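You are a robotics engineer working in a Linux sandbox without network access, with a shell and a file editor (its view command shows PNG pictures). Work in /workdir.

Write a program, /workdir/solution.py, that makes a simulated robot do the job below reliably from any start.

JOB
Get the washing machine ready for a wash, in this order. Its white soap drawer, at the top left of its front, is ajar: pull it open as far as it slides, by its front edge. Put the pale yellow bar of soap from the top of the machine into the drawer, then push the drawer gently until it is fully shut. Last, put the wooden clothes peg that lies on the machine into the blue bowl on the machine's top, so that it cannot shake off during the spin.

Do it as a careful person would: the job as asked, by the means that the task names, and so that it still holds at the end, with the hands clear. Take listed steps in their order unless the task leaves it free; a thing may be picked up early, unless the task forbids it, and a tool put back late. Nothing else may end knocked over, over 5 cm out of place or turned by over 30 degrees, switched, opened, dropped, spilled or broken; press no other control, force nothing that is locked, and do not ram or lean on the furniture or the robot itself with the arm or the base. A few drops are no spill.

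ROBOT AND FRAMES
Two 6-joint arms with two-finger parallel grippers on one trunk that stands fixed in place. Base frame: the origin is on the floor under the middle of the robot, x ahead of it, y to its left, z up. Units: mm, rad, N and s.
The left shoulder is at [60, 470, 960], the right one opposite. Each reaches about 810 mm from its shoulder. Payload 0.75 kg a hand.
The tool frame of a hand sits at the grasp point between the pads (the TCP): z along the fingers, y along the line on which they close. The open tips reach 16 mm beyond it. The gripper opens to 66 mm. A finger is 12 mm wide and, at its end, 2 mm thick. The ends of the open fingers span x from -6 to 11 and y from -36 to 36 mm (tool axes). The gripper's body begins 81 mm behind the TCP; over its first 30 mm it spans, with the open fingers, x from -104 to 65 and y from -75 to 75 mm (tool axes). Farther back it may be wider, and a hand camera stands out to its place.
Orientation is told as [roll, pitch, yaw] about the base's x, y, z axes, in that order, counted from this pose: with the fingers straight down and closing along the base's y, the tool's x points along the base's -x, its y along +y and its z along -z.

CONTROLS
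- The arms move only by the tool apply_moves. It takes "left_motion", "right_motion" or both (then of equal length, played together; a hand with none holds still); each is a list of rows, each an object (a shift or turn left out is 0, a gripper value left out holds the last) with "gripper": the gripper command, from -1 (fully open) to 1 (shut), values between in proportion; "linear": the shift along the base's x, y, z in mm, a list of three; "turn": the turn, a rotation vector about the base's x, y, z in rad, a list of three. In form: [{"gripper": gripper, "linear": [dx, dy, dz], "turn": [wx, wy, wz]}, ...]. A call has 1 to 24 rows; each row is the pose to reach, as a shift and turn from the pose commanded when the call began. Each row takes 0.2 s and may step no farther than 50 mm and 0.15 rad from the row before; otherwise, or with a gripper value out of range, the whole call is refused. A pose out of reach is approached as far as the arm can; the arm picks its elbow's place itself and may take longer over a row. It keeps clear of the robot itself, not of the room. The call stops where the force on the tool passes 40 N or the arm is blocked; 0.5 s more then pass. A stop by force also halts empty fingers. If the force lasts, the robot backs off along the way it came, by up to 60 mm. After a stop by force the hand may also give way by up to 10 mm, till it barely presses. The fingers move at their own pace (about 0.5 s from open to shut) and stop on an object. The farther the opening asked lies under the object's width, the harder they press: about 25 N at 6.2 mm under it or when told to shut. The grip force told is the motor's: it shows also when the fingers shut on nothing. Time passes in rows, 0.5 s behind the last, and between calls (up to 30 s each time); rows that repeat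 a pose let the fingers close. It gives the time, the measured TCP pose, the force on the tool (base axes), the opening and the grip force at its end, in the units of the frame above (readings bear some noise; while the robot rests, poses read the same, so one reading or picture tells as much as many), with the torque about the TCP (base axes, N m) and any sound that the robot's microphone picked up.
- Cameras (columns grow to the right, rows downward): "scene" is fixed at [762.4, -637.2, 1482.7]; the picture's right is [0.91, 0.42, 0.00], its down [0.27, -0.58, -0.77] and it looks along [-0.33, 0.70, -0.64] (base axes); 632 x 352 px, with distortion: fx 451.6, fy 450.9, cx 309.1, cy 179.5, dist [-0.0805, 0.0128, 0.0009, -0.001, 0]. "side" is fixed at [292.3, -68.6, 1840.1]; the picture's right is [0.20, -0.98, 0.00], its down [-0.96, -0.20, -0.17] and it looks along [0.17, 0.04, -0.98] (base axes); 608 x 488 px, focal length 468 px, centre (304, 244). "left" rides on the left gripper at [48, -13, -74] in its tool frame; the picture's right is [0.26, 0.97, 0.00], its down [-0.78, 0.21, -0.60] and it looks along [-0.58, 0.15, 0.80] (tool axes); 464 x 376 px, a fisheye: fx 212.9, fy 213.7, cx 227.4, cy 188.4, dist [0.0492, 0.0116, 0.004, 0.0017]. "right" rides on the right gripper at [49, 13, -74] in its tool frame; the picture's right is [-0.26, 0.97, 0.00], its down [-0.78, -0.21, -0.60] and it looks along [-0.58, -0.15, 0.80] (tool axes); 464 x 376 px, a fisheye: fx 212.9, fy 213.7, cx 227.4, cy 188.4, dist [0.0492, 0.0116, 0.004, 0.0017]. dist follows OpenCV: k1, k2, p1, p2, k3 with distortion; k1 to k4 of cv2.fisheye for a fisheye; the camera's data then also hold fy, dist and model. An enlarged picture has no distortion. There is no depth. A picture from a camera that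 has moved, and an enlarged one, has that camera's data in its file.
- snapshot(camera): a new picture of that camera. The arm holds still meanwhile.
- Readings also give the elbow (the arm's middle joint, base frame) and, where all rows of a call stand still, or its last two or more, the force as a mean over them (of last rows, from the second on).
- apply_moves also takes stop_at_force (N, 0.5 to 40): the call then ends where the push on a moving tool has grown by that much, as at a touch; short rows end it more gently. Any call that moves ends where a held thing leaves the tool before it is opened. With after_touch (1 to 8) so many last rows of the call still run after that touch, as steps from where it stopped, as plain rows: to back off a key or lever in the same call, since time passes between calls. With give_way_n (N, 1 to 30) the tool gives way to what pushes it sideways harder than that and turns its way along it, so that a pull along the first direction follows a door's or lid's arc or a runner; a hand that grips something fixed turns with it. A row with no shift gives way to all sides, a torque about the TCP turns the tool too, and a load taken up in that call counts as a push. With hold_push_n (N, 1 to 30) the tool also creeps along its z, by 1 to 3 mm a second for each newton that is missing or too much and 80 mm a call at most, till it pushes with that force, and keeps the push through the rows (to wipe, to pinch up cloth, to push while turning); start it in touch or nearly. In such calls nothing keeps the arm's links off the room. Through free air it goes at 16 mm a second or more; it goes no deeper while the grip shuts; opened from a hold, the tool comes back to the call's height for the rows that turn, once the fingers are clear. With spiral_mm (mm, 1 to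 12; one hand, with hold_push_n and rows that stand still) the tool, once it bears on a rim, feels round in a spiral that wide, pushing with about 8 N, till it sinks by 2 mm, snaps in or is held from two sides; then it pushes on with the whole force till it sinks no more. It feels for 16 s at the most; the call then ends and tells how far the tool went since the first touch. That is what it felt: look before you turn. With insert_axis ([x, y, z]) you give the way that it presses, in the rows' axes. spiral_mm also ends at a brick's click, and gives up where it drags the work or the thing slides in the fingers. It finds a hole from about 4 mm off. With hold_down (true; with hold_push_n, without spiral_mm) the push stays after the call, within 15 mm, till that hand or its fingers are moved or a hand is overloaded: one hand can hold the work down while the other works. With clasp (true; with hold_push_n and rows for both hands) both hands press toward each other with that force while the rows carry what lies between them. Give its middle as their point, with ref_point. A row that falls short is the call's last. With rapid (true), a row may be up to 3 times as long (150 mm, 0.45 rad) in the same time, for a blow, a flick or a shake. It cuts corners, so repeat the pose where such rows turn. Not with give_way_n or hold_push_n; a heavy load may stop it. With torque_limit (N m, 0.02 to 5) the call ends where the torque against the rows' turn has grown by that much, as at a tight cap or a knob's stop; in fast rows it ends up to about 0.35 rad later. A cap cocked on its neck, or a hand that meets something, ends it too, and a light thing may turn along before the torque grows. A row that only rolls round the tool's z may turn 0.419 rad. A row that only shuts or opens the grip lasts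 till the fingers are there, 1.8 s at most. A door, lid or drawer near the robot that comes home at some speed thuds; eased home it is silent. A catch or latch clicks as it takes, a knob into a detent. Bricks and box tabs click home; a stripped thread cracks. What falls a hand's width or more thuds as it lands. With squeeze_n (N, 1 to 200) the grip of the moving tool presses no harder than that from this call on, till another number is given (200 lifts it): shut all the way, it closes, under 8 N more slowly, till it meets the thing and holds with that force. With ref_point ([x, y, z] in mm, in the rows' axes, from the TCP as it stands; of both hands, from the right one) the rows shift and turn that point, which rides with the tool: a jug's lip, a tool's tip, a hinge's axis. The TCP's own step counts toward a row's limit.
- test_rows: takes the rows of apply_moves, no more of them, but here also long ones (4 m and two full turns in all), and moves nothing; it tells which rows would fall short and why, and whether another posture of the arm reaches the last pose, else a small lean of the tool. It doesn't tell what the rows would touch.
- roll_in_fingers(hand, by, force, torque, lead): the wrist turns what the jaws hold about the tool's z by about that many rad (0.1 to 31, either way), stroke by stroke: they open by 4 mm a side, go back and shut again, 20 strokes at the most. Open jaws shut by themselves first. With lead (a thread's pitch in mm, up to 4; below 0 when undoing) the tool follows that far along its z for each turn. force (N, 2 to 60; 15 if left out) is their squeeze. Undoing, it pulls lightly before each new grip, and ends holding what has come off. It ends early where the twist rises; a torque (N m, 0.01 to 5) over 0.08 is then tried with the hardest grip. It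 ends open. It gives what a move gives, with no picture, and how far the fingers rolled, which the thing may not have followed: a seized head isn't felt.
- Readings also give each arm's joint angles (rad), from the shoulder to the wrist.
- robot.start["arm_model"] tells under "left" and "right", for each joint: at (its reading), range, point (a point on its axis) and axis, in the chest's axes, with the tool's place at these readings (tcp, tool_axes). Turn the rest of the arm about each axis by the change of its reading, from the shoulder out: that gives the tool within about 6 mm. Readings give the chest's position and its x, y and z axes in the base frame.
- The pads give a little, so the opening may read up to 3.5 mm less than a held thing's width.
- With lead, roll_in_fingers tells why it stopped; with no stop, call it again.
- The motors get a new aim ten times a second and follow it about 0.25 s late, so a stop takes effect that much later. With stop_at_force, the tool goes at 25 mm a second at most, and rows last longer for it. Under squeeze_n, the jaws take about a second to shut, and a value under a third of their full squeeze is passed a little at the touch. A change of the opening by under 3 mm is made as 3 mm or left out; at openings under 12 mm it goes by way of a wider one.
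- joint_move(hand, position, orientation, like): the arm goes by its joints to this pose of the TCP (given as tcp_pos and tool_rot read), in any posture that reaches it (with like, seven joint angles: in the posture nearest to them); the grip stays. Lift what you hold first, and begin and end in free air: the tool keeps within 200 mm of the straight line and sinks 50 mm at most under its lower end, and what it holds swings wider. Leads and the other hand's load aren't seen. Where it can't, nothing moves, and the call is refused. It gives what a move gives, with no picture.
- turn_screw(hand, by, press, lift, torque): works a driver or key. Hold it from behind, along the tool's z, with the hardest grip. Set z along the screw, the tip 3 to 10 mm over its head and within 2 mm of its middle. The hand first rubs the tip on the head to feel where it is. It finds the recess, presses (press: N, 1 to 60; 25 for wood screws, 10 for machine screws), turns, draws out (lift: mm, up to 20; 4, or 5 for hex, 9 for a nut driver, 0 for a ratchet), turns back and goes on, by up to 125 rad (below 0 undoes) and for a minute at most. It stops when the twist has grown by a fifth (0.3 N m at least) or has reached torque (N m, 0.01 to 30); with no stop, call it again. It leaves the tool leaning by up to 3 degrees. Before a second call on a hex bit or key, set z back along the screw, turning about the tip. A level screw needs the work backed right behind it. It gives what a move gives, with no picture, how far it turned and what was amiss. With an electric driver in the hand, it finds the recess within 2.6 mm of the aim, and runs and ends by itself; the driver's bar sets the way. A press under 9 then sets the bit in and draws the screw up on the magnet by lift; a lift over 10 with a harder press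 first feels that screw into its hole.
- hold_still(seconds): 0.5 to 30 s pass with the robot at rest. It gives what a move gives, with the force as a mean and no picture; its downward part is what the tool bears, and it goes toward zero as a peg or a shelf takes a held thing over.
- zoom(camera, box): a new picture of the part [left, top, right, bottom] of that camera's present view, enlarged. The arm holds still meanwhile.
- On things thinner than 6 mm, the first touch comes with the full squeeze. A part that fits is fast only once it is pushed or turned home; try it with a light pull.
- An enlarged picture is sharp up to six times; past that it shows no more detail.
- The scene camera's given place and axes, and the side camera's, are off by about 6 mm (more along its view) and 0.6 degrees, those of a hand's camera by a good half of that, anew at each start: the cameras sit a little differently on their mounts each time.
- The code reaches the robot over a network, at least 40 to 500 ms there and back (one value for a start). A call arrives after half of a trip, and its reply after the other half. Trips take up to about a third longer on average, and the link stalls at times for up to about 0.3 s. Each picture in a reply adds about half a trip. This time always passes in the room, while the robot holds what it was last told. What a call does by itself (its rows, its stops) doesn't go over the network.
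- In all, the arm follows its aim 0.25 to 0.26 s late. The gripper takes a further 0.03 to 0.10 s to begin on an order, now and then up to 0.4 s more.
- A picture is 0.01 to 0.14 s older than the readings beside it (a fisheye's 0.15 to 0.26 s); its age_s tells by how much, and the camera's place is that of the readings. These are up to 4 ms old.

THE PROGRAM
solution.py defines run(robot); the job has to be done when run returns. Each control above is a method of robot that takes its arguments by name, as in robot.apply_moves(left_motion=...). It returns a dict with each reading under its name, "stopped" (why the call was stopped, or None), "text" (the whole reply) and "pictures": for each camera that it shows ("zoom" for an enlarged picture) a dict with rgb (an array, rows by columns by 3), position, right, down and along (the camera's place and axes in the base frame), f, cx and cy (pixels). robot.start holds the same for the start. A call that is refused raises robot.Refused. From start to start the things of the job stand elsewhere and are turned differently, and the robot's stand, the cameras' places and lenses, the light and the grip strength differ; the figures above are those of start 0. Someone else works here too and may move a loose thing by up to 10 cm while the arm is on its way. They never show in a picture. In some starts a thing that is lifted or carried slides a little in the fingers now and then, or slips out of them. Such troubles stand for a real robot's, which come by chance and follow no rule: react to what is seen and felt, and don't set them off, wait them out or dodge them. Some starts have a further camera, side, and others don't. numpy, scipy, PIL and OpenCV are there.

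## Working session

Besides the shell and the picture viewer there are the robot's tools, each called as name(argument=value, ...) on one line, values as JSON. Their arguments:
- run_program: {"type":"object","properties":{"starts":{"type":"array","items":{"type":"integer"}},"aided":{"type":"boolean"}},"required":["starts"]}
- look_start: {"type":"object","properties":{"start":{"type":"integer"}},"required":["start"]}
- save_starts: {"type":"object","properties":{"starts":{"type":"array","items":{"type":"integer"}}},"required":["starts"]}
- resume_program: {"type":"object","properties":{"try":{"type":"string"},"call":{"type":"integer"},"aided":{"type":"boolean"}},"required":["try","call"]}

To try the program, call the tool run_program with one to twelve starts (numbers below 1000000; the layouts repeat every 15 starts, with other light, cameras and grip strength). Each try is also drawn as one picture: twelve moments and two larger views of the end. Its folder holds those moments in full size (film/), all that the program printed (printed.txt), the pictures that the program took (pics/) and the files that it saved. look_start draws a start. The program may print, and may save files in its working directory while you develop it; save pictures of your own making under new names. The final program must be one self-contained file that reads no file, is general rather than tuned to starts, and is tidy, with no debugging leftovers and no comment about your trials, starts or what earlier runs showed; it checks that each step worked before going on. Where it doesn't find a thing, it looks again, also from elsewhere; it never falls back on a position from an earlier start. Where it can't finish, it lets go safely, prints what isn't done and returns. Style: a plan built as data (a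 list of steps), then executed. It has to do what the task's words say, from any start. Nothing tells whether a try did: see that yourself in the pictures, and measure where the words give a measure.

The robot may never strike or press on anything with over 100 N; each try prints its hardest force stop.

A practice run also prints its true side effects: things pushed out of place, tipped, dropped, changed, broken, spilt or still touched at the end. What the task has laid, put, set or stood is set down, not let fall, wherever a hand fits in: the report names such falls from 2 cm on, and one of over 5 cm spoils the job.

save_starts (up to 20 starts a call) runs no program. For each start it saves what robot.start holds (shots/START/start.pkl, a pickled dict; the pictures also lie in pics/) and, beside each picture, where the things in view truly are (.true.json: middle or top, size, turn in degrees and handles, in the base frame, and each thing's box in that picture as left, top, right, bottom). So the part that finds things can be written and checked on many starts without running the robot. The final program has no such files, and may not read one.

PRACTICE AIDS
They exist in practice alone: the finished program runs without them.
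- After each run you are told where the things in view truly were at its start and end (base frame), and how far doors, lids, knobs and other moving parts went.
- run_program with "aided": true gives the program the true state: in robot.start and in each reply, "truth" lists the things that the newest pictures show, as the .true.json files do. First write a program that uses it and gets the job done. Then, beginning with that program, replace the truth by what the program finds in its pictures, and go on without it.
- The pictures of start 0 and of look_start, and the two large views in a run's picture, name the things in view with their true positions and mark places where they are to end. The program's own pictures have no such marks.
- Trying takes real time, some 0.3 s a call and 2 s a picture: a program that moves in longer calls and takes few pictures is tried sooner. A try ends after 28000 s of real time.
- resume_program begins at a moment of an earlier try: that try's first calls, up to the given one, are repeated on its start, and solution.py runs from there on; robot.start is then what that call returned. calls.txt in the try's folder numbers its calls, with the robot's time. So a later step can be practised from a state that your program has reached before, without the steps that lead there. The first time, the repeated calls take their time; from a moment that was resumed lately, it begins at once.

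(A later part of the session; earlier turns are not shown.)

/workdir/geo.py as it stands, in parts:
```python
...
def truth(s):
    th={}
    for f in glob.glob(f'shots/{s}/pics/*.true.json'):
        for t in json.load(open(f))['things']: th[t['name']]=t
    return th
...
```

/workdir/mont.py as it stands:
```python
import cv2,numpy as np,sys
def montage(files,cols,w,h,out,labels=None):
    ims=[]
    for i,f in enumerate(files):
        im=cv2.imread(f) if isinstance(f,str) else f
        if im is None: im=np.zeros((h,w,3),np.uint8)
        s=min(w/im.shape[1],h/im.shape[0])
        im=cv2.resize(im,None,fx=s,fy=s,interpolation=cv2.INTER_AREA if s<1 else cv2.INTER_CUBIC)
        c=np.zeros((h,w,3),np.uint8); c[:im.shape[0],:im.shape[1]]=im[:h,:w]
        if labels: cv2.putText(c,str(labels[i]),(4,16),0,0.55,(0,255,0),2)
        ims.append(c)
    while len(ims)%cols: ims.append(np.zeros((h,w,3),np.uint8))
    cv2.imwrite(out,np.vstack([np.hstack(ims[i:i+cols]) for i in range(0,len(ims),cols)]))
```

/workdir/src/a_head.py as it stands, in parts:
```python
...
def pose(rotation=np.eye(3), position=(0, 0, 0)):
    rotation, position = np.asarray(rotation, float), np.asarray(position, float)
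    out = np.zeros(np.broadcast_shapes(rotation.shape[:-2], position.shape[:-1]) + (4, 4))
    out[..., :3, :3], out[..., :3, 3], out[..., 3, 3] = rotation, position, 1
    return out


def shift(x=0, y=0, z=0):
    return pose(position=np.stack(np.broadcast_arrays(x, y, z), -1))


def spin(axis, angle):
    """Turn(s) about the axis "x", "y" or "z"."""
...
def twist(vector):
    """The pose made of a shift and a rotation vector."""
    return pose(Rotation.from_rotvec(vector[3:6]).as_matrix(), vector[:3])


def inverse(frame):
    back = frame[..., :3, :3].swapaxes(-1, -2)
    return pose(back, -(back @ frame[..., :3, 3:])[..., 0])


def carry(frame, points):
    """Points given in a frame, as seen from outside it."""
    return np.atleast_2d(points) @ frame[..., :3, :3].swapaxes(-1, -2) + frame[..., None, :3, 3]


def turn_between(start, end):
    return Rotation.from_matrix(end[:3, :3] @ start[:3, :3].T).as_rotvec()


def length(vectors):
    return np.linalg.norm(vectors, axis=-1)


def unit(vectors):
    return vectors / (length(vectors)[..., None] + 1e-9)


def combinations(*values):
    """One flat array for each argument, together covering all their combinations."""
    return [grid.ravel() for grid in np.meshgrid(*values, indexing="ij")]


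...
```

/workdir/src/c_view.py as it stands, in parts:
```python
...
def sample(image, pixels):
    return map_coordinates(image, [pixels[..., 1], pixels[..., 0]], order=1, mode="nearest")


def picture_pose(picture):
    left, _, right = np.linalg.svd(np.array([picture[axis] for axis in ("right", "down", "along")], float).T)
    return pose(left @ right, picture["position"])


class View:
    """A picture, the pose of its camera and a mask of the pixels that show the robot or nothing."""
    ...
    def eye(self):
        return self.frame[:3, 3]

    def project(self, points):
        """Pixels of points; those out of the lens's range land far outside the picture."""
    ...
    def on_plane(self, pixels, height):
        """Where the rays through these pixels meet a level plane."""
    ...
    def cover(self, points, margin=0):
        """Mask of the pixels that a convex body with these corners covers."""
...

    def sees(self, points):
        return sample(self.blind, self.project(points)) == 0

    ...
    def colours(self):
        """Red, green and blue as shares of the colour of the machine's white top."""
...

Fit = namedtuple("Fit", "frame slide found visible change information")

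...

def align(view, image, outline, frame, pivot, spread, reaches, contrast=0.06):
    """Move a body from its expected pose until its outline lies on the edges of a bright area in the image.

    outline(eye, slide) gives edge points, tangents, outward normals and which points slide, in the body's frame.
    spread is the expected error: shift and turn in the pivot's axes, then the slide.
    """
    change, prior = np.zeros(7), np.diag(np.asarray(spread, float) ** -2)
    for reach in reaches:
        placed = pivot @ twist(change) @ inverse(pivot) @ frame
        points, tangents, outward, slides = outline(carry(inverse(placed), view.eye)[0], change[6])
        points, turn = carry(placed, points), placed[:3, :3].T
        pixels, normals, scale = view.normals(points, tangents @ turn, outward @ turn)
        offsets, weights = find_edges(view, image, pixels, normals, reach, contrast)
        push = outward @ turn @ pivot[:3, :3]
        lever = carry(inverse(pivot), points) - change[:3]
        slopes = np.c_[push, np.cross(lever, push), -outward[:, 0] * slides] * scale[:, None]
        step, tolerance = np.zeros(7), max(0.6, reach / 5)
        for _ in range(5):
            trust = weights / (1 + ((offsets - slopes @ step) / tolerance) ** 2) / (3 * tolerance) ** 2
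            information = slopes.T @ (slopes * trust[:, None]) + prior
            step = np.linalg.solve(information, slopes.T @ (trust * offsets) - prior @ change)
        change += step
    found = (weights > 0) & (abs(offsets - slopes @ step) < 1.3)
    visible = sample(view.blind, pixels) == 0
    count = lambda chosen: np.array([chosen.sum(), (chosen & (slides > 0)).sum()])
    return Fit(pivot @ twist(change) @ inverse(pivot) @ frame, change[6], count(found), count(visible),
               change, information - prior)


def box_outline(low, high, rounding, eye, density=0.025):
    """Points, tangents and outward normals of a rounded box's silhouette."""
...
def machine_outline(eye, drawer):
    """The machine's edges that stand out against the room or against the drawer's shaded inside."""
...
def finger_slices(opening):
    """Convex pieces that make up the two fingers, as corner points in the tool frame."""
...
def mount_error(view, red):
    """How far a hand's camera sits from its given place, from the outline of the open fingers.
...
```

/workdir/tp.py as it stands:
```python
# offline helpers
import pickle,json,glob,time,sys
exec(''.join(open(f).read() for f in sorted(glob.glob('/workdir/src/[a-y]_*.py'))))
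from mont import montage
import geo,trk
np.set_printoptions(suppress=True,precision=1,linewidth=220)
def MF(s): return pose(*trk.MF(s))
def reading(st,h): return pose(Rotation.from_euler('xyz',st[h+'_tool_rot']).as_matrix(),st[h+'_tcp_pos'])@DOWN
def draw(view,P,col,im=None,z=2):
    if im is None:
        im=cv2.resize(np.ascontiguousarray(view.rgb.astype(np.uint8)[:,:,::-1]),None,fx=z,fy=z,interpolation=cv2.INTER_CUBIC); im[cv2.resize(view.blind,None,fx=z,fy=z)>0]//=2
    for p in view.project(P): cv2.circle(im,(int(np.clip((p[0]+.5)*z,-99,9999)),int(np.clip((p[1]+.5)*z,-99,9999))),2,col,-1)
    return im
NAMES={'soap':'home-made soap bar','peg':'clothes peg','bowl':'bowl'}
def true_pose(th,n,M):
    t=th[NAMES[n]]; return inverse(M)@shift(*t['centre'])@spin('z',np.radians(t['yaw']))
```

View /workdir/view/a.png

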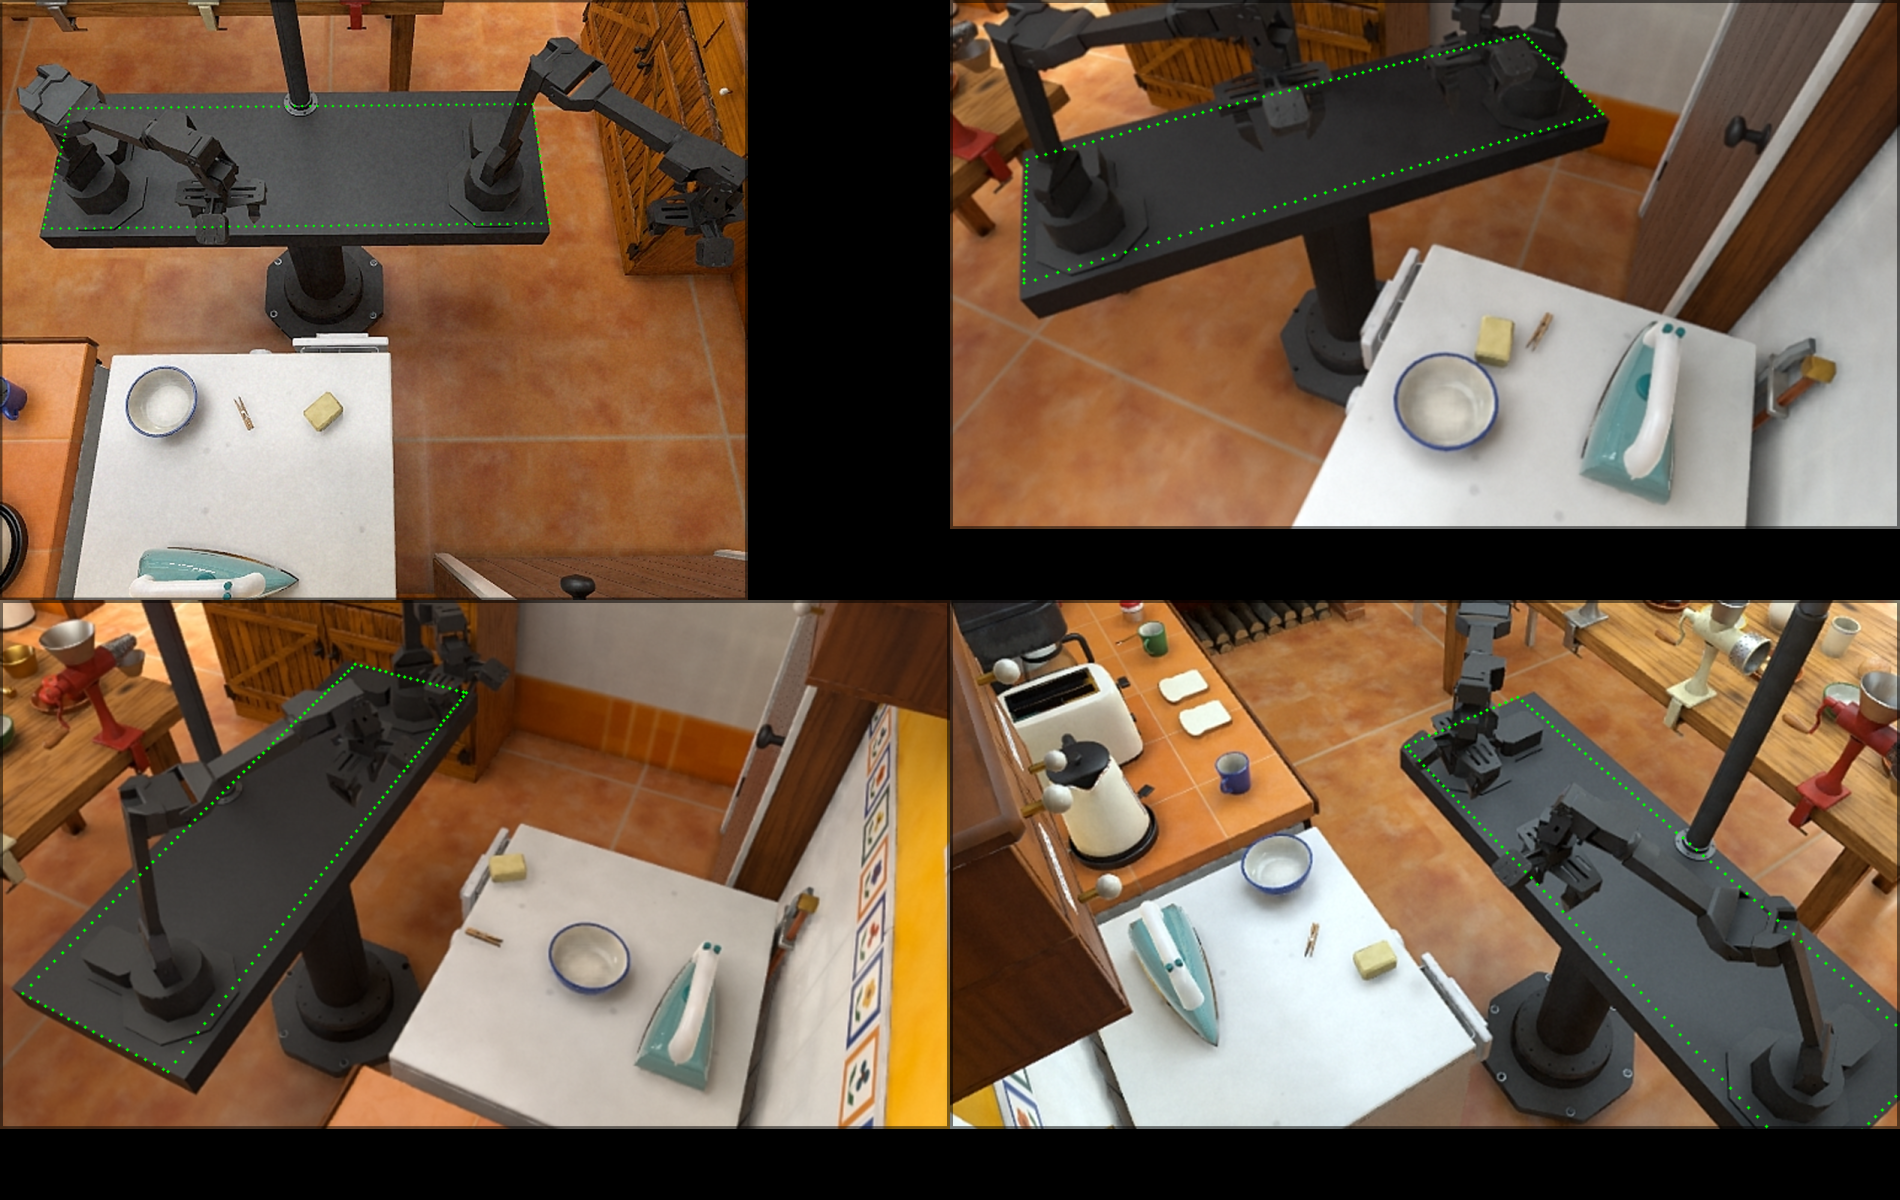

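```bash
cd /workdir; cat > src/b_arm.py <<'EOF'
# ---------------------------------------------------------------- arms

HANDS = ("left", "right")
SHOULDERS = {"left": np.array([60, 470, 960.0]), "right": np.array([60, -470, 960.0])}
UPPER_ARM, FOREARM, HAND = (60, 0, 300), 300, 200
LONGEST = 597.0
TABLE = ((-230, -600, 770), (172, 600, 835))


def links(hand, joints):
    """Base-frame poses of the elbow, the wrist and the tool."""
    q = np.moveaxis(joints, -1, 0)
    elbow = shift(*SHOULDERS[hand]) @ spin("z", q[0]) @ spin("y", q[1]) @ shift(*UPPER_ARM)
    wrist = elbow @ spin("y", q[2]) @ shift(z=FOREARM)
    return elbow, wrist, wrist @ spin("z", q[3]) @ spin("y", q[4]) @ spin("z", q[5]) @ shift(z=HAND)


def forward(hand, joints):
    return links(hand, joints)[2]


def solve(hand, tool, longest=LONGEST):
    """Joint angles for tool poses (the nearest, where out of reach) and the wrist's distance from the shoulder."""
    wrist = tool[..., :3, 3] - HAND * tool[..., :3, 2] - SHOULDERS[hand]
    upper, offset = length(UPPER_ARM), np.arctan2(UPPER_ARM[0], UPPER_ARM[2])
    span = np.clip(length(wrist), 50, longest)
    bend = np.arccos((span ** 2 - upper ** 2 - FOREARM ** 2) / (2 * upper * FOREARM))
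    heading = np.arctan2(wrist[..., 1], wrist[..., 0])
    pitch = (np.arctan2(length(wrist[..., :2]), wrist[..., 2])
             - np.arctan2(FOREARM * np.sin(bend), upper + FOREARM * np.cos(bend)))
    rest = spin("y", -pitch - bend) @ spin("z", -heading) @ tool
    joints = [heading, pitch - offset, bend + offset, np.arctan2(rest[..., 1, 2], rest[..., 0, 2]),
              np.arccos(np.clip(rest[..., 2, 2], -1, 1)), np.arctan2(rest[..., 2, 1], -rest[..., 2, 0])]
    return np.stack(joints, -1), length(wrist)


def play(hand, joints):
    """How far the joints rest from their command after turning forth and after turning back."""
    out = (length((links(hand, joints)[1][:3, 3] - SHOULDERS[hand])[:2]) - 450) / 100
    return (np.array([-2.7, 7 + 1.9 * out, -4.5, -2, -0.5, -3]) / 1000,
            np.array([2.7, 46.5 + 8 * out, 12, 2, 8, 3]) / 1000)


class Arm:
    """Drives one arm along joint paths, taking up the play of its joints."""

    def __init__(self, robot, hand):
        self.robot, self.hand = robot, hand
        self.read(robot.start)
        self.aim = self.joints
        self.command = self.joints - np.mean(play(hand, self.joints), 0)

    def read(self, reply):
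        turn = Rotation.from_euler("xyz", reply[self.hand + "_tool_rot"]).as_matrix()
        self.joints = solve(self.hand, pose(turn, reply[self.hand + "_tcp_pos"]) @ DOWN, 605)[0]
        self.opening = reply[self.hand + "_opening"]

    def send(self, rows):
        reply = self.robot.apply_moves(**{self.hand + "_motion": rows})
        self.read(reply)
        return reply["stopped"]

    def grip(self, opening):
        self.send([{"gripper": float(np.clip(1 - 2 * opening / WIDEST, -1, 1))}] * 2)

    def commands_for(self, path):
        """Joint commands, one a row, under which the joints follow the path."""
        commands = [self.command]
        for joints in path:
            forth, back = play(self.hand, joints)
            wanted = joints - np.where(joints > self.aim, forth, back)
            needless = (abs(joints - self.aim) < 0.002) & (abs(wanted - commands[-1]) > 0.004)
            wanted, self.aim = np.where(needless, commands[-1], wanted), np.where(needless, self.aim, joints)
            before, after = forward(self.hand, np.array([commands[-1], wanted]))
            rows = int(max(length(after[:3, 3] - before[:3, 3]) / 42, length(turn_between(before, after)) / 0.13)) + 1
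            commands += list(np.linspace(commands[-1], wanted, rows + 1)[1:])
        return commands[1:] + commands[-1:]

    def follow(self, path, touching=False):
        """Run along a path; returns why the robot stopped, or None."""
        commands = self.commands_for(path)
        for first in range(0, len(commands), 24):
            part = np.array(commands[first:first + 24])
            start = forward(self.hand, self.command)
            stopped = self.send([{"linear": (row[:3, 3] - start[:3, 3]).tolist(), "turn": turn_between(start, row).tolist()}
                                 for row in forward(self.hand, part)])
            self.command = part[-1]
            if stopped:
                self.aim = self.joints
                self.command = self.joints - ("measured" not in stopped) * np.mean(play(self.hand, self.joints), 0)
                return stopped
        if not touching:
            self.command = self.command + 0.8 * (self.joints - self.aim)
            self.aim = self.joints
        return None


EOF
python - <<'EOF'
s=open('/workdir/src/c_view.py').read()
s=s.replace('''def align(view, image, outline, frame, pivot, spread, reaches, contrast=0.06):''','''def align(view, image, outline, frame, pivot, covariance, reaches, contrast):''')
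s=s.replace('''    spread is the expected error: shift and turn in the pivot's axes, then the slide.''','''    The covariance is that of the expected pose: shift and turn in the pivot's axes, then the slide.''')
s=s.replace("np.zeros(7), np.diag(np.asarray(spread, float) ** -2)","np.zeros(7), np.linalg.inv(covariance)")
s=s.replace('''    found = (weights > 0) & (abs(offsets - slopes @ step) < 1.3)
    visible = sample(view.blind, pixels) == 0
    count = lambda chosen: np.array([chosen.sum(), (chosen & (slides > 0)).sum()])
    return Fit(pivot @ twist(change) @ inverse(pivot) @ frame, change[6], count(found), count(visible),
               change, information - prior)
''','''    found = (weights > 0) & (abs(offsets - slopes @ step) < np.maximum(1.3, scale))
    visible = np.all([sample(view.blind, pixels + side * normals) == 0 for side in (-2, 2)], 0)
    return Fit(pivot @ twist(change) @ inverse(pivot) @ frame, change, np.linalg.inv(information),
               found[visible], slides[visible] > 0, visible.mean() if len(visible) else 0)
''')
s=s.replace('''Fit = namedtuple("Fit", "frame slide found visible change information")''','''# found and slides have one entry for each visible point of the outline; seen is their share of all its points.
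Fit = namedtuple("Fit", "frame change covariance found slides seen")''')
s=s.replace('''    def sees(self, points):''','''    def hide_balls(self, centres, radii):
        for pixel, distance, radius in zip(self.project(centres), length(centres - self.eye), radii):
            if abs(pixel).max() < 2000:
                cv2.circle(self.blind, tuple(map(int, pixel)), int(1.15 * self.focal[0] * radius / distance), 1, -1)

    def sees(self, points):''')
open('/workdir/src/c_view.py','w').write(s)
EOF
cat > src/d_find.py <<'EOF'
# ---------------------------------------------------------------- finding things

def guess_machine(views, count=4):
    """Likely x, y and yaw of the machine, best first: where a white box fits the views (in the base frame)."""
    x, y, yaw = combinations(np.arange(240, 700, 20), np.arange(-260, 500, 20), np.radians(np.arange(-60, 61, 5)))
    frames = shift(x, y) @ spin("z", yaw)
    up, front, left, right = np.array([(0, 0, 1), (-1, 0, 0), (0, 1, 0), (0, -1, 0)], float)
    edges = (((0, 0, TOP), (0, -WIDTH, TOP), up, front), ((0, 0, TOP), (450, 0, TOP), up, left),
             ((0, -WIDTH, TOP), (450, -WIDTH, TOP), up, right), ((0, 0, TOP), (16, 0, 300), front, left))
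    top = np.stack(combinations((40, 200, 400), -np.linspace(40, WIDTH - 40, 5), (TOP,)), 1)
    score = np.zeros(len(frames))
    for view in views:
        grey = view.rgb.min(2)
        white = np.clip((grey / np.percentile(grey[view.blind == 0], 97) - 0.35) / 0.3, 0, 1)
        eyes = carry(inverse(frames), view.eye)

        def whiteness(points):
            pixels = view.project(carry(frames, points))
            return np.where(sample(view.blind, pixels) > 0, np.nan, sample(white, pixels))

        score += 0.5 * np.nansum(whiteness(top) - 0.7, 1)
        for start, end, face, other in edges:
            points = np.linspace(start, end, 11)[1:-1]
            outward = unit(np.cross(np.subtract(end, start), points - eyes))
            outward *= np.sign(outward @ (face + other))[..., None]
            stands_out = ((eyes - points) @ face > 0) != ((eyes - points) @ other > 0)
            for gap in (10, 30):
                score += np.nansum(stands_out * (whiteness(points - gap * outward) - whiteness(points + gap * outward)), 1) / 2
    guesses = []
    for _ in range(count):
        best = score.argmax()
        guesses.append((x[best], y[best], yaw[best]))
        score[(np.hypot(x - x[best], y - y[best]) < 70) & (abs(yaw - yaw[best]) < 0.25)] = -np.inf
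    return guesses


def tints(view):
    """For each thing, an image that is near 1 on its colour and near 0 on white."""
    red, green, blue = view.colours()
    yellow = (2 * green - red - blue) / (green + 0.1)
    warm = (red - blue) / (red + 0.1)
    images = {"soap": np.minimum(yellow / 0.19, warm / 0.3),
              "peg": np.min([warm / 0.4, (red - green) / (red + 0.1) / 0.18, 2.2 - yellow / 0.07], 0),
              "bowl": (blue - np.maximum(red, green)) / (blue + 0.1) / 0.25,
              "iron": (np.minimum(green, blue) - red) / (green + 0.1) / 0.25}
    return {name: np.clip(image, 0, 1.5) for name, image in images.items()}


# A thing's frame lies at its middle, with x along its length and z up.
Thing = namedtuple("Thing", "name frame size")
# A level place where the middle of a thing may be: its height and its ranges of x and y.
Support = namedtuple("Support", "height x y")
ON_TOP = Support(TOP, (-4, 460), (-WIDTH, 4))
SIZES = {"soap": (SOAP, (SOAP[0], SOAP[2], SOAP[1]), (SOAP[1], SOAP[2], SOAP[0])),
         "peg": (PEG,), "bowl": ((2 * BOWL_RADIUS, 2 * BOWL_RADIUS, BOWL_HEIGHT),)}
ROUNDING = {"soap": 6, "peg": 0.5}


def ring(radius, height, count):
    angles = np.linspace(0, 2 * np.pi, count, endpoint=False)
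    return np.stack([radius * np.cos(angles), radius * np.sin(angles), np.full(count, height)], 1)


def thing_outline(name, size):
    """The outline function of a thing; for the bowl, the line where its white inside meets the blue rim."""
    def outline(eye, _):
        if name == "bowl":
            points = ring(BOWL_RADIUS - 4.5, BOWL_HEIGHT / 2 - 2.5, 60)
            tangents = unit(np.cross((0, 0, 1), points))
            outward = unit(np.cross(tangents, points - eye))
            outward *= -np.sign((outward * points * (1, 1, 0)).sum(1))[:, None]
        else:
            half = np.divide(size, 2)
            points, tangents, outward = box_outline(-half, half, ROUNDING[name], eye, 0.003)
        return points, tangents, outward, np.zeros(len(points))
    return outline


def probes(name, size):
    """Points that show the thing's colour from any side, and points around it that do not."""
    if name == "bowl":
        return ring(BOWL_RADIUS - 2, BOWL_HEIGHT / 2 - 2, 20), ring(BOWL_RADIUS - 22, BOWL_HEIGHT / 2 - 2, 8)
    if name == "peg":
        return (np.stack(combinations(np.linspace(-32, 32, 7), (-3.5, 3.5), (1,)), 1),
                np.stack(combinations(np.linspace(-28, 28, 4), (-19, 19), (0,)), 1))
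    half = np.divide(size, 2)
    return (np.stack(combinations(*(np.array([-1, 0, 1]) * (reach - 5) for reach in half)), 1),
            np.stack(combinations((-half[0] - 30, half[0] + 30), (-half[1] - 30, half[1] + 30), (0,)), 1))


def fit_thing(view, tint, thing, pivot, spread, reach):
    """Refine a thing's pose on its edges; returns it and the share of its visible outline that was found."""
    pixels = np.clip(reach * view.focal[0] / length(thing.frame[:3, 3] - view.eye), 3, 30)
    reaches = [max(3, int(pixels * share)) for share in (1, 0.7, 0.5, 0.3, 0, 0)]
    fit = align(view, tint, thing_outline(thing.name, thing.size), thing.frame, pivot,
                np.diag(np.square([*spread, 1])), reaches, 0.1)
    return thing._replace(frame=fit.frame), fit.found.mean() if fit.seen > 0.4 else 0


def find_thing(view, tint, name, supports, tilt=0.015):
    """The thing as it lies on one of the supports, or None."""
    guesses = []
    image = np.where(view.blind > 0, 0.3, np.minimum(cv2.dilate(tint, np.ones((2, 2))), 1))
    seeds = cv2.dilate(tint * (view.blind == 0), np.ones((7, 7)))
    yaws = np.zeros(1) if name == "bowl" else np.radians(np.arange(0, 180, 9))
    for support, size in product(supports, SIZES[name]):
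        x, y = combinations(np.arange(*support.x, 4), np.arange(*support.y, 4))
        centres = np.stack([x, y, np.full(x.shape, support.height + size[2] / 2)], 1)
        if name != "bowl":
            strength = sample(seeds, view.project(centres))
            centres = centres[np.argsort(-strength)[:min(1500, (strength > 0.35).sum())]]
        if len(centres):
            inside, around = (sample(image, view.project(centres[:, None, None] + carry(spin("z", yaws), points))).mean(-1)
                              for points in probes(name, size))
            score = inside - 0.8 * around
            place, turn = np.unravel_index(score.argmax(), score.shape)
            if score[place, turn] > 0.25:
                guesses.append(Thing(name, shift(*centres[place]) @ spin("z", yaws[turn]), size))
    fits = [fit_thing(view, tint, guess, shift(*guess.frame[:3, 3]), (8, 8, 4, tilt, tilt, 0.25), 9) for guess in guesses]
    thing, quality = max(fits, key=lambda fit: fit[1] + 0.1 * (fit[0].size == SOAP), default=(None, 0))
    return thing if quality > 0.6 else None


def find_iron(view, tint):
    """Low and high x, y of what a camera in front of the iron sees of it, or None."""
    mask = cv2.morphologyEx(((tint > 0.5) & (view.blind == 0)).astype(np.uint8), cv2.MORPH_OPEN, np.ones((3, 3)))
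    points = view.on_plane(np.argwhere(mask)[:, ::-1], TOP + 12)[:, :2] if mask.any() else np.zeros((0, 2))
    points = points[(points > (0, -WIDTH)).all(1) & (points < (DEPTH + 300, 0)).all(1)]
    if len(points) < 100 or view.eye[0] > points[:, 0].min():
        return None
    low, high = np.percentile(points, (0.5, 99.5), axis=0)
    return np.array([low, (low[0] + 120, high[1])])


EOF
cat > src/e_world.py <<'EOF'
# ---------------------------------------------------------------- what is known

class World:
    """Where the machine, the drawer, the things and the hands are, kept up to date from pictures.

    One Kalman filter holds the machine's x, y, z and yaw and, for each arm, the offsets of its six
    joint readings and a shift of its tool.
    """

    PART = {"left": slice(4, 13), "right": slice(13, 22)}
    ARM_SPREAD = (0.012, 0.01, 0.01, 0.04, 0.03, 0.03, 3, 3, 3)
    ARM_DRIFT = np.array([0.002, 0.002, 0.002, 0.012, 0.008, 0.012, 1.5, 1.5, 1.5])

    def __init__(self, arms, pictures):
        self.arms = arms
        self.given_mount = {hand: inverse(forward(hand, arms[hand].joints)) @ picture_pose(pictures[hand]) for hand in HANDS}
        self.mount = dict(self.given_mount)
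        self.finger_pictures = {hand: [] for hand in HANDS}
        self.things, self.iron = {}, None
        self.assume(0, 0, 0)

    def assume(self, x, y, yaw):
        """Start afresh from a guess of the machine's place."""
        self.state = np.r_[x, y, 0, yaw, np.zeros(18)]
        self.covariance = np.diag(np.square([25, 25, 1.5, 0.06, *self.ARM_SPREAD * 2]))
        self.last_joints = {hand: self.arms[hand].joints for hand in HANDS}
        self.used_cameras = set()
        self.drawer = TRAVEL / 5

    @property
    def machine(self):
        return shift(*self.state[:3]) @ spin("z", self.state[3])

    def tool(self, hand, joints=None):
        """True pose of the tool at these joint readings, by default the present ones."""
        errors = self.state[self.PART[hand]]
        joints = self.arms[hand].joints if joints is None else joints
        return inverse(self.machine) @ shift(*errors[6:]) @ forward(hand, joints + errors[:6])

    def joints_for(self, hand, tool):
        """Joint readings at which the tool truly has this pose, and the wrist's distance from the shoulder."""
        errors = self.state[self.PART[hand]]
        joints, span = solve(hand, shift(*-errors[6:]) @ self.machine @ tool)
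        return joints - errors[:6], span

    def view(self, camera, picture):
        """A view with its camera where it is expected and the arms masked out."""
        view = View(picture, inverse(self.machine) @ picture_pose(picture))
        if camera in HANDS:
            view.frame = self.tool(camera) @ self.mount[camera]
            for piece in finger_slices(self.arms[camera].opening):
                view.blind |= view.cover(carry(self.tool(camera), piece), 4)
        for hand in set(HANDS) - {camera}:
            chain = [SHOULDERS[hand]] + [frame[:3, 3] for frame in links(hand, self.arms[hand].joints)]
            balls = np.vstack([np.linspace(a, b, 8) for a, b in zip(chain, chain[1:])])
            view.hide_balls(carry(inverse(self.machine), balls), [50] * 16 + [50, 60, 100, 100, 90, 60, 45, 40])
        return view

    def calibrate_mount(self, hand, picture):
        """Refine the place of a hand's camera from all its pictures of the open fingers."""
        pictures = self.finger_pictures[hand]
        if self.arms[hand].opening > WIDEST - 0.6 and len(pictures) < 8:
            pictures.append(picture["rgb"][..., 0].astype(np.float32))
            red = cv2.GaussianBlur(np.mean(pictures, 0), (0, 0), 0.8)
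            mount = shift(*mount_error(View(picture, self.given_mount[hand]), red)) @ self.given_mount[hand]
            shifts = np.arange(len(self.state))[self.PART[hand]][6:]
            self.covariance[shifts, shifts] += length(mount[:3, 3] - self.mount[hand][:3, 3]) ** 2
            self.mount[hand] = mount

    def sensitivity(self, camera, point):
        """How a point riding with the camera shifts and turns in the machine's frame as the state changes."""
        slopes = np.zeros((6, len(self.state)))
        back = self.machine[:3, :3].T
        slopes[:3, :3], slopes[:, 3] = -back, (point[1], -point[0], 0, 0, 0, -1)
        if camera in HANDS:
            tool = self.tool(camera)
            nudged = self.tool(camera, self.arms[camera].joints + 1e-4 * np.eye(6))
            columns = [np.r_[carry(other @ inverse(tool), point)[0] - point, turn_between(tool, other)] for other in nudged]
            slopes[:, self.PART[camera]] = np.c_[np.transpose(columns) / 1e-4, np.r_[back, np.zeros((3, 3))]]
        return slopes

    def register(self, camera, view, drawer_spread=1.0, drawers=()):
        """Fit the view to the machine's edges and learn from it; returns the fit, or None if it is poor."""
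        in_hand = camera in HANDS
        if in_hand:
            joints, part = self.arms[camera].joints, self.PART[camera]
            moved = min(length(joints - self.last_joints[camera]), 1.5)
            self.covariance[part, part] += np.diag(self.ARM_DRIFT ** 2) * (0.05 + moved)
            self.last_joints[camera] = joints
        point = self.tool(camera)[:3, 3] if in_hand else view.eye
        slopes = self.sensitivity(camera, point)
        noise = np.square([0.5] * 3 + [0.004] * 3 if in_hand else [6] * 3 + [0.011] * 3)
        expected = slopes @ self.covariance @ slopes.T + np.diag(noise)
        covariance = np.diag([0] * 6 + [drawer_spread ** 2]) + np.pad(expected, (0, 1))
        image = view.colours().min(0)
        reaches = (36, 26, 18, 12, 8, 5, 3, 3) if in_hand else (16, 12, 8, 5, 3, 3)
        fits = [(align(view, image, lambda eye, slide, start=start: machine_outline(eye, start + slide), np.eye(4),
                       shift(*point), covariance, reaches, 0.06), start) for start in (self.drawer, *drawers)]
        fit, start = max(fits, key=lambda pair: (2 * pair[0].found - 1).sum())
        error = -fit.change[:6]
        if fit.found.sum() < 15 or fit.found.mean() < 0.55 or error @ np.linalg.solve(expected, error) > 40:
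            return None
        if camera not in self.used_cameras:
            gain = self.covariance @ slopes.T @ np.linalg.inv(expected)
            self.state += gain @ error
            self.covariance -= gain @ (expected - fit.covariance[:6, :6]) @ gain.T
        if in_hand:
            view.frame = self.tool(camera) @ self.mount[camera]
        else:
            view.frame = inverse(fit.frame) @ view.frame
            self.used_cameras.add(camera)
        if shows_drawer(fit):
            self.drawer = float(np.clip(start + fit.change[6], 0, TRAVEL))
        return fit

    def locate_machine(self, pictures):
        """Settle on the guess of the machine's place whose edges, the drawer's above all, fit the pictures best."""
        def trial(guess):
            self.assume(*guess)
            fits = [self.register(camera, self.view(camera, pictures[camera]), 8) for camera in cameras]
            return sum((2 * fit.found - 1) @ (1 + 2 * fit.slides) for fit in fits if fit)

        cameras = sorted(pictures, key=lambda camera: (camera in HANDS, camera != "side"))
        self.assume(0, 0, 0)
        guesses = guess_machine([self.view(camera, pictures[camera]) for camera in cameras])
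        return trial(max(guesses, key=trial)) > 0

    def spot(self, view, names):
        """Look for these things on the machine's top; returns the names of those found."""
        images, found = tints(view), set()
        for name in names:
            thing = find_thing(view, images[name], name, [ON_TOP])
            if thing:
                self.things[name] = thing._replace(frame=level(thing.frame, TOP + thing.size[2] / 2))
                found.add(name)
        iron = find_iron(view, images["iron"])
        if iron is not None:
            self.iron = iron if self.iron is None else np.array([np.minimum(iron, self.iron)[0], np.maximum(iron, self.iron)[1]])
        return found


def shows_drawer(fit):
    return fit is not None and fit.slides.sum() >= 12 and fit.found[fit.slides].mean() > 0.6


def level(frame, height):
    """The pose laid level at this height."""
    return shift(*frame[:2, 3], height) @ spin("z", np.arctan2(frame[1, 0], frame[0, 0]))


EOF
cat >> tp.py <<'EOF'
class Fake:
    def __init__(s,st): s.start=st
def world_from(st):
    r=Fake(st); arms={h:Arm(r,h) for h in HANDS}; return World(arms,st['pictures'])
def yaw_of(T): return np.degrees(np.arctan2(T[1,0],T[0,0]))
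def terr(thing,T):
    return np.r_[thing.frame[:2,3]-T[:2,3],(yaw_of(thing.frame)-yaw_of(T)+90)%180-90 if thing.name!='bowl' else 0]
EOF
cat > t1.py <<'EOF'
exec(open('tp.py').read())
drop=sys.argv[1].split(',')
for s in range(int(sys.argv[2]),int(sys.argv[3])):
    st=geo.start(s); M=MF(s); th=geo.truth(s); w=world_from(st); P={k:v for k,v in st['pictures'].items() if k not in drop}
    t0=time.time()
    for h in HANDS: w.calibrate_mount(h,P[h])
    ok=w.locate_machine(P); t1=time.time()
    E=inverse(M)@w.machine; o=f'{s:2d} {int(ok)} err {E[:3,3]} {yaw_of(E):.1f} d {w.drawer:.0f} {t1-t0:.0f}s'
    for c in P:
        v=w.view(c,P[c]); f=w.register(c,v); o+=f' |{c[:2]} '+(f'{f.found.sum()}/{len(f.found)}' if f else '-')
        if f:
            for n in sorted(w.spot(v,NAMES)):
                e=terr(w.things[n],true_pose(th,n,M)); o+=f' {n[0]}{length(e[:2]):.0f}'+(f'/{abs(e[2]):.0f}' if n!='bowl' else '')+('!' if n=='soap' and w.things[n].size!=SOAP else '')
    print(o,w.iron.round().ravel() if w.iron is not None else None,f'{time.time()-t1:.0f}s',flush=True)
EOF
(python t1.py side 0 20 > o1.txt 2>&1 &  python t1.py side 20 40 > o2.txt 2>&1; wait); cat o1.txt o2.txt
```

```text
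 0 1 err [9.1 8.2 0.2] -0.3 d 40 2s |sc 45/50 b4 p3/2 s3/3 |ri 29/38 b0 p4/1 |le 73/84 b7 p262/61 s4/1 [ 140. -313.  268.  -15.] 1s
 1 1 err [2.2 4.4 0.2] 0.2 d 38 2s |sc 59/66 b3 p3/1 s2/1 |ri 70/73 b5 |le 42/58 p4/0 s5/3 [ 336. -373.  456.  -29.] 1s
 2 1 err [ -3.2 -10.3   0.1] 2.5 d 44 2s |sc 17/23 b24 p20/2 s14/0 |ri 31/48 b13 p17/2 |le - [ 349. -498.  495. -204.] 0s
 3 1 err [  0.3 -11.5   0.4] -0.1 d 40 2s |sc 46/69 b2 p6/0 s8/0 |ri 34/46 b10 p7/1 |le 81/83 s3/1 [ 123. -496.  416. -186.] 1s
 4 1 err [-6.9  9.6  0.2] 0.4 d 39 2s |sc 58/61 b2 p1/1 s2/1 |ri 40/46 b4 s6/7 |le 60/61 s9/4 [ 336. -419.  464. -144.] 1s
 5 1 err [-3.7 -6.9  0.3] -0.1 d 39 2s |sc 60/69 b3 p3/1 s3/1 |ri 43/48 b6 p6/1 s7/1 |le 83/87 s6/2 [ 283. -493.  413. -190.] 1s
 6 1 err [136.  261.5   0. ] -4.6 d 40 2s |sc 23/34 |ri - |le - [ 276. -446.  396. -287.] 0s
 7 1 err [-7.1  5.9  0.2] 0.3 d 39 2s |sc 37/53 b3 p53/42 s2/0 |ri 38/46 b4 p4/1 |le 72/81 p248/24 s8/9 [ 365. -486.  502. -190.] 1s
 8 1 err [-2.1  3.7  0.3] 0.8 d 39 2s |sc 41/49 b2 p2/1 s2/3 |ri 31/39 b13 p8/1 s8/2 |le 70/72 [ 232. -466.  506. -169.] 1s
 9 1 err [-1.5 -5.2  0.3] 0.6 d 39 2s |sc 35/49 b4 p193/33 s3/1 |ri 47/64 b7 p6/1 s9/2 |le 80/83 [ 315. -534.  435. -255.] 1s
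10 1 err [0.7 1.5 0.3] 0.0 d 39 2s |sc 37/48 b4 s5/3 |ri 36/45 b14 p6/1 s8/0 |le 83/90 [ 102. -502.  394. -184.] 1s
11 1 err [ 2.7 -2.2  0.1] 0.2 d 39 2s |sc 45/58 b3 p5/1 s2/1 |ri - |le 79/84 s5/9 [ 335. -578.  475. -261.] 1s
12 1 err [8.1 0.1 0.2] 0.4 d 38 3s |sc 33/43 b5 p4/1 s4/4 |ri 69/72 b4 |le 30/40 b15 s10/0 [  74. -448.  237.  -94.] 1s
13 1 err [-8.5 -3.5 -0.1] 0.7 d 39 3s |sc 54/66 b3 p4/0 s1/2 |ri 32/45 b6 p2/2 s2/6 |le 72/79 p392/57 [ 220. -497.  525. -187.] 1s
14 1 err [5.8 1.4 0.3] -0.0 d 40 3s |sc 61/66 b5 p14/0 s7/4 |ri 64/74 b5 |le 37/40 b3 p4/0 s4/0 [ 111. -381.  252.  -40.] 1s
15 1 err [13.2  8.7  0.1] -0.5 d 40 3s |sc 47/51 b2 p3/1 s1/2 |ri 30/38 b9 p5/1 |le 55/70 s5/3 [ 146. -279.  464.  -20.] 1s
16 1 err [-1.1  2.1  0.5] -0.0 d 43 2s |sc 39/44 b8 p8/1 s7/1 |ri 50/56 b8 |le 33/41 b9 p9/0 s9/1 [ 321. -312.  479.  -46.] 1s
17 1 err [0.1 7.2 0.1] 0.4 d 40 3s |sc 32/41 b5 p3/1 s3/4 |ri 32/47 b10 p10/3 |le 81/91 s3/4 [ 357. -479.  500. -187.] 1s
18 1 err [  0.5 -10.3   0.1] 0.3 d 39 2s |sc 56/70 b3 p4/0 s3/1 |ri 39/45 b3 p7/0 |le 84/85 s4/2 [ 267. -497.  427. -193.] 1s
19 1 err [23.7 -2.1  0.1] -2.7 d 46 2s |sc 21/29 b8 p8/3 s9/9 |ri 37/42 b7 s14/90 |le - [  84. -461.  209. -128.] 0s
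20 1 err [ 7.9 -1.1 -0.1] 0.2 d 39 2s |sc 38/51 b4 p2/1 s2/1 |ri 31/42 b8 p8/1 s9/1 |le 80/84 p248/5 s7/2 [ 293. -480.  429. -181.] 1s
21 1 err [-0.9  3.5  0.3] 0.0 d 39 2s |sc 52/67 b5 p3/0 s1/0 |ri 26/37 b9 p8/1 |le 72/82 s2/0 [ 325. -317.  459.  -25.] 1s
22 1 err [-6.5  1.9  0.2] 0.3 d 39 2s |sc 47/61 b1 p4/0 s5/0 |ri 59/61 b8 p5/0 |le 79/89 p246/31 s10/12 [ 357. -508.  513. -180.] 1s
23 1 err [-1.8 -1.9  0.2] 0.4 d 40 2s |sc 46/55 b2 p1/3 s1/2 |ri 34/39 b15 p9/1 s40/3! |le 81/86 p324/10 s3/1 [ 222. -526.  507. -175.] 1s
24 1 err [  1.8 -12.    0.3] -0.4 d 40 2s |sc 37/53 b4 s6/5 |ri 55/68 b3 p4/0 s6/1 |le 78/82 [  90. -549.  505. -249.] 1s
25 1 err [-1.5  4.2  0. ] -0.1 d 40 2s |sc 49/57 b2 s1/0 |ri 32/49 b4 p3/1 s3/0 |le 85/93 s8/89 [  82. -508.  380. -196.] 1s
26 1 err [ 5.  11.4 -0.1] -0.1 d 40 2s |sc 45/59 b5 p6/1 s5/2 |ri - |le 79/86 s6/1 [ 330. -574.  454. -263.] 1s
27 1 err [3.6 4.3 0.2] 1.1 d 38 2s |sc 35/38 b5 p5/0 s5/7 |ri 65/68 b6 p8/1 |le 33/36 b18 s15/0 [  97. -446.  433.  -64.] 1s
28 1 err [ 4.7 -1.3  0.1] -0.1 d 39 2s |sc 58/67 b4 p5/0 s4/2 |ri 53/68 b2 p2/1 s4/1 |le 76/80 [ 213. -497.  545. -191.] 1s
29 1 err [3.  2.  0.1] -0.1 d 38 2s |sc 19/22 b5 p9/1 s3/5 |ri 70/80 |le 40/52 s2/0 [ 327. -394.  451.  -50.] 1s
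30 1 err [ 0.9 -0.9  0.3] -0.0 d 39 2s |sc 54/68 b3 s2/0 |ri 38/45 b10 p7/1 |le 69/81 s3/0 [ 324. -308.  465.  -21.] 1s
31 1 err [-0.5  8.3  0.3] 0.2 d 43 2s |sc 31/38 b6 s7/85 |ri 65/73 b5 |le 33/41 b13 p10/1 s14/3 [  89. -386.  437.  -34.] 1s
32 1 err [ 3.3  1.2 -0.1] 0.1 d 40 2s |sc 62/62 b4 p4/0 s2/1 |ri 33/49 b10 p13/1 |le 80/86 s4/7 [  62. -490.  525. -188.] 1s
33 1 err [ 4.1 -5.5  0.4] 0.3 d 40 2s |sc 55/70 b2 p3/0 s2/0 |ri 68/72 b9 |le 75/77 p257/13 s3/1 [ 279. -514.  430. -182.] 1s
34 1 err [-2.  -1.5  0.5] -0.2 d 43 2s |sc 61/66 b3 p2/1 s3/1 |ri 33/36 b10 |le 42/46 [  92. -446.  470. -129.] 1s
35 1 err [-1.2  2.1  0.1] -0.3 d 39 2s |sc 51/63 b3 p2/1 s4/2 |ri 54/54 b7 p4/1 s8/1 |le 74/82 p251/3 s11/4 [ 284. -499.  413. -178.] 1s
36 1 err [-0.2 -0.8  0.3] -0.1 d 40 2s |sc - |ri 35/45 b9 p7/1 |le 73/75 s2/0 [ 326. -326.  469.  -15.] 1s
37 1 err [ 5.8 -0.9  0.1] 0.4 d 40 3s |sc 53/63 b2 s1/0 |ri 27/42 b8 p12/0 |le 87/91 s1/5 [ 126. -493.  509. -180.] 1s
38 1 err [-0.1  2.6  0.3] 0.7 d 40 2s |sc 55/67 b1 p5/0 s3/0 |ri 42/46 b13 p8/1 |le 78/82 s6/0 [ 212. -495.  512. -179.] 1s
39 1 err [-3.9 -6.3  0.2] 0.3 d 39 3s |sc 50/62 b2 p2/0 s2/0 |ri 72/84 b6 p6/2 |le 72/74 [ 318. -545.  456. -252.] 1s
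```

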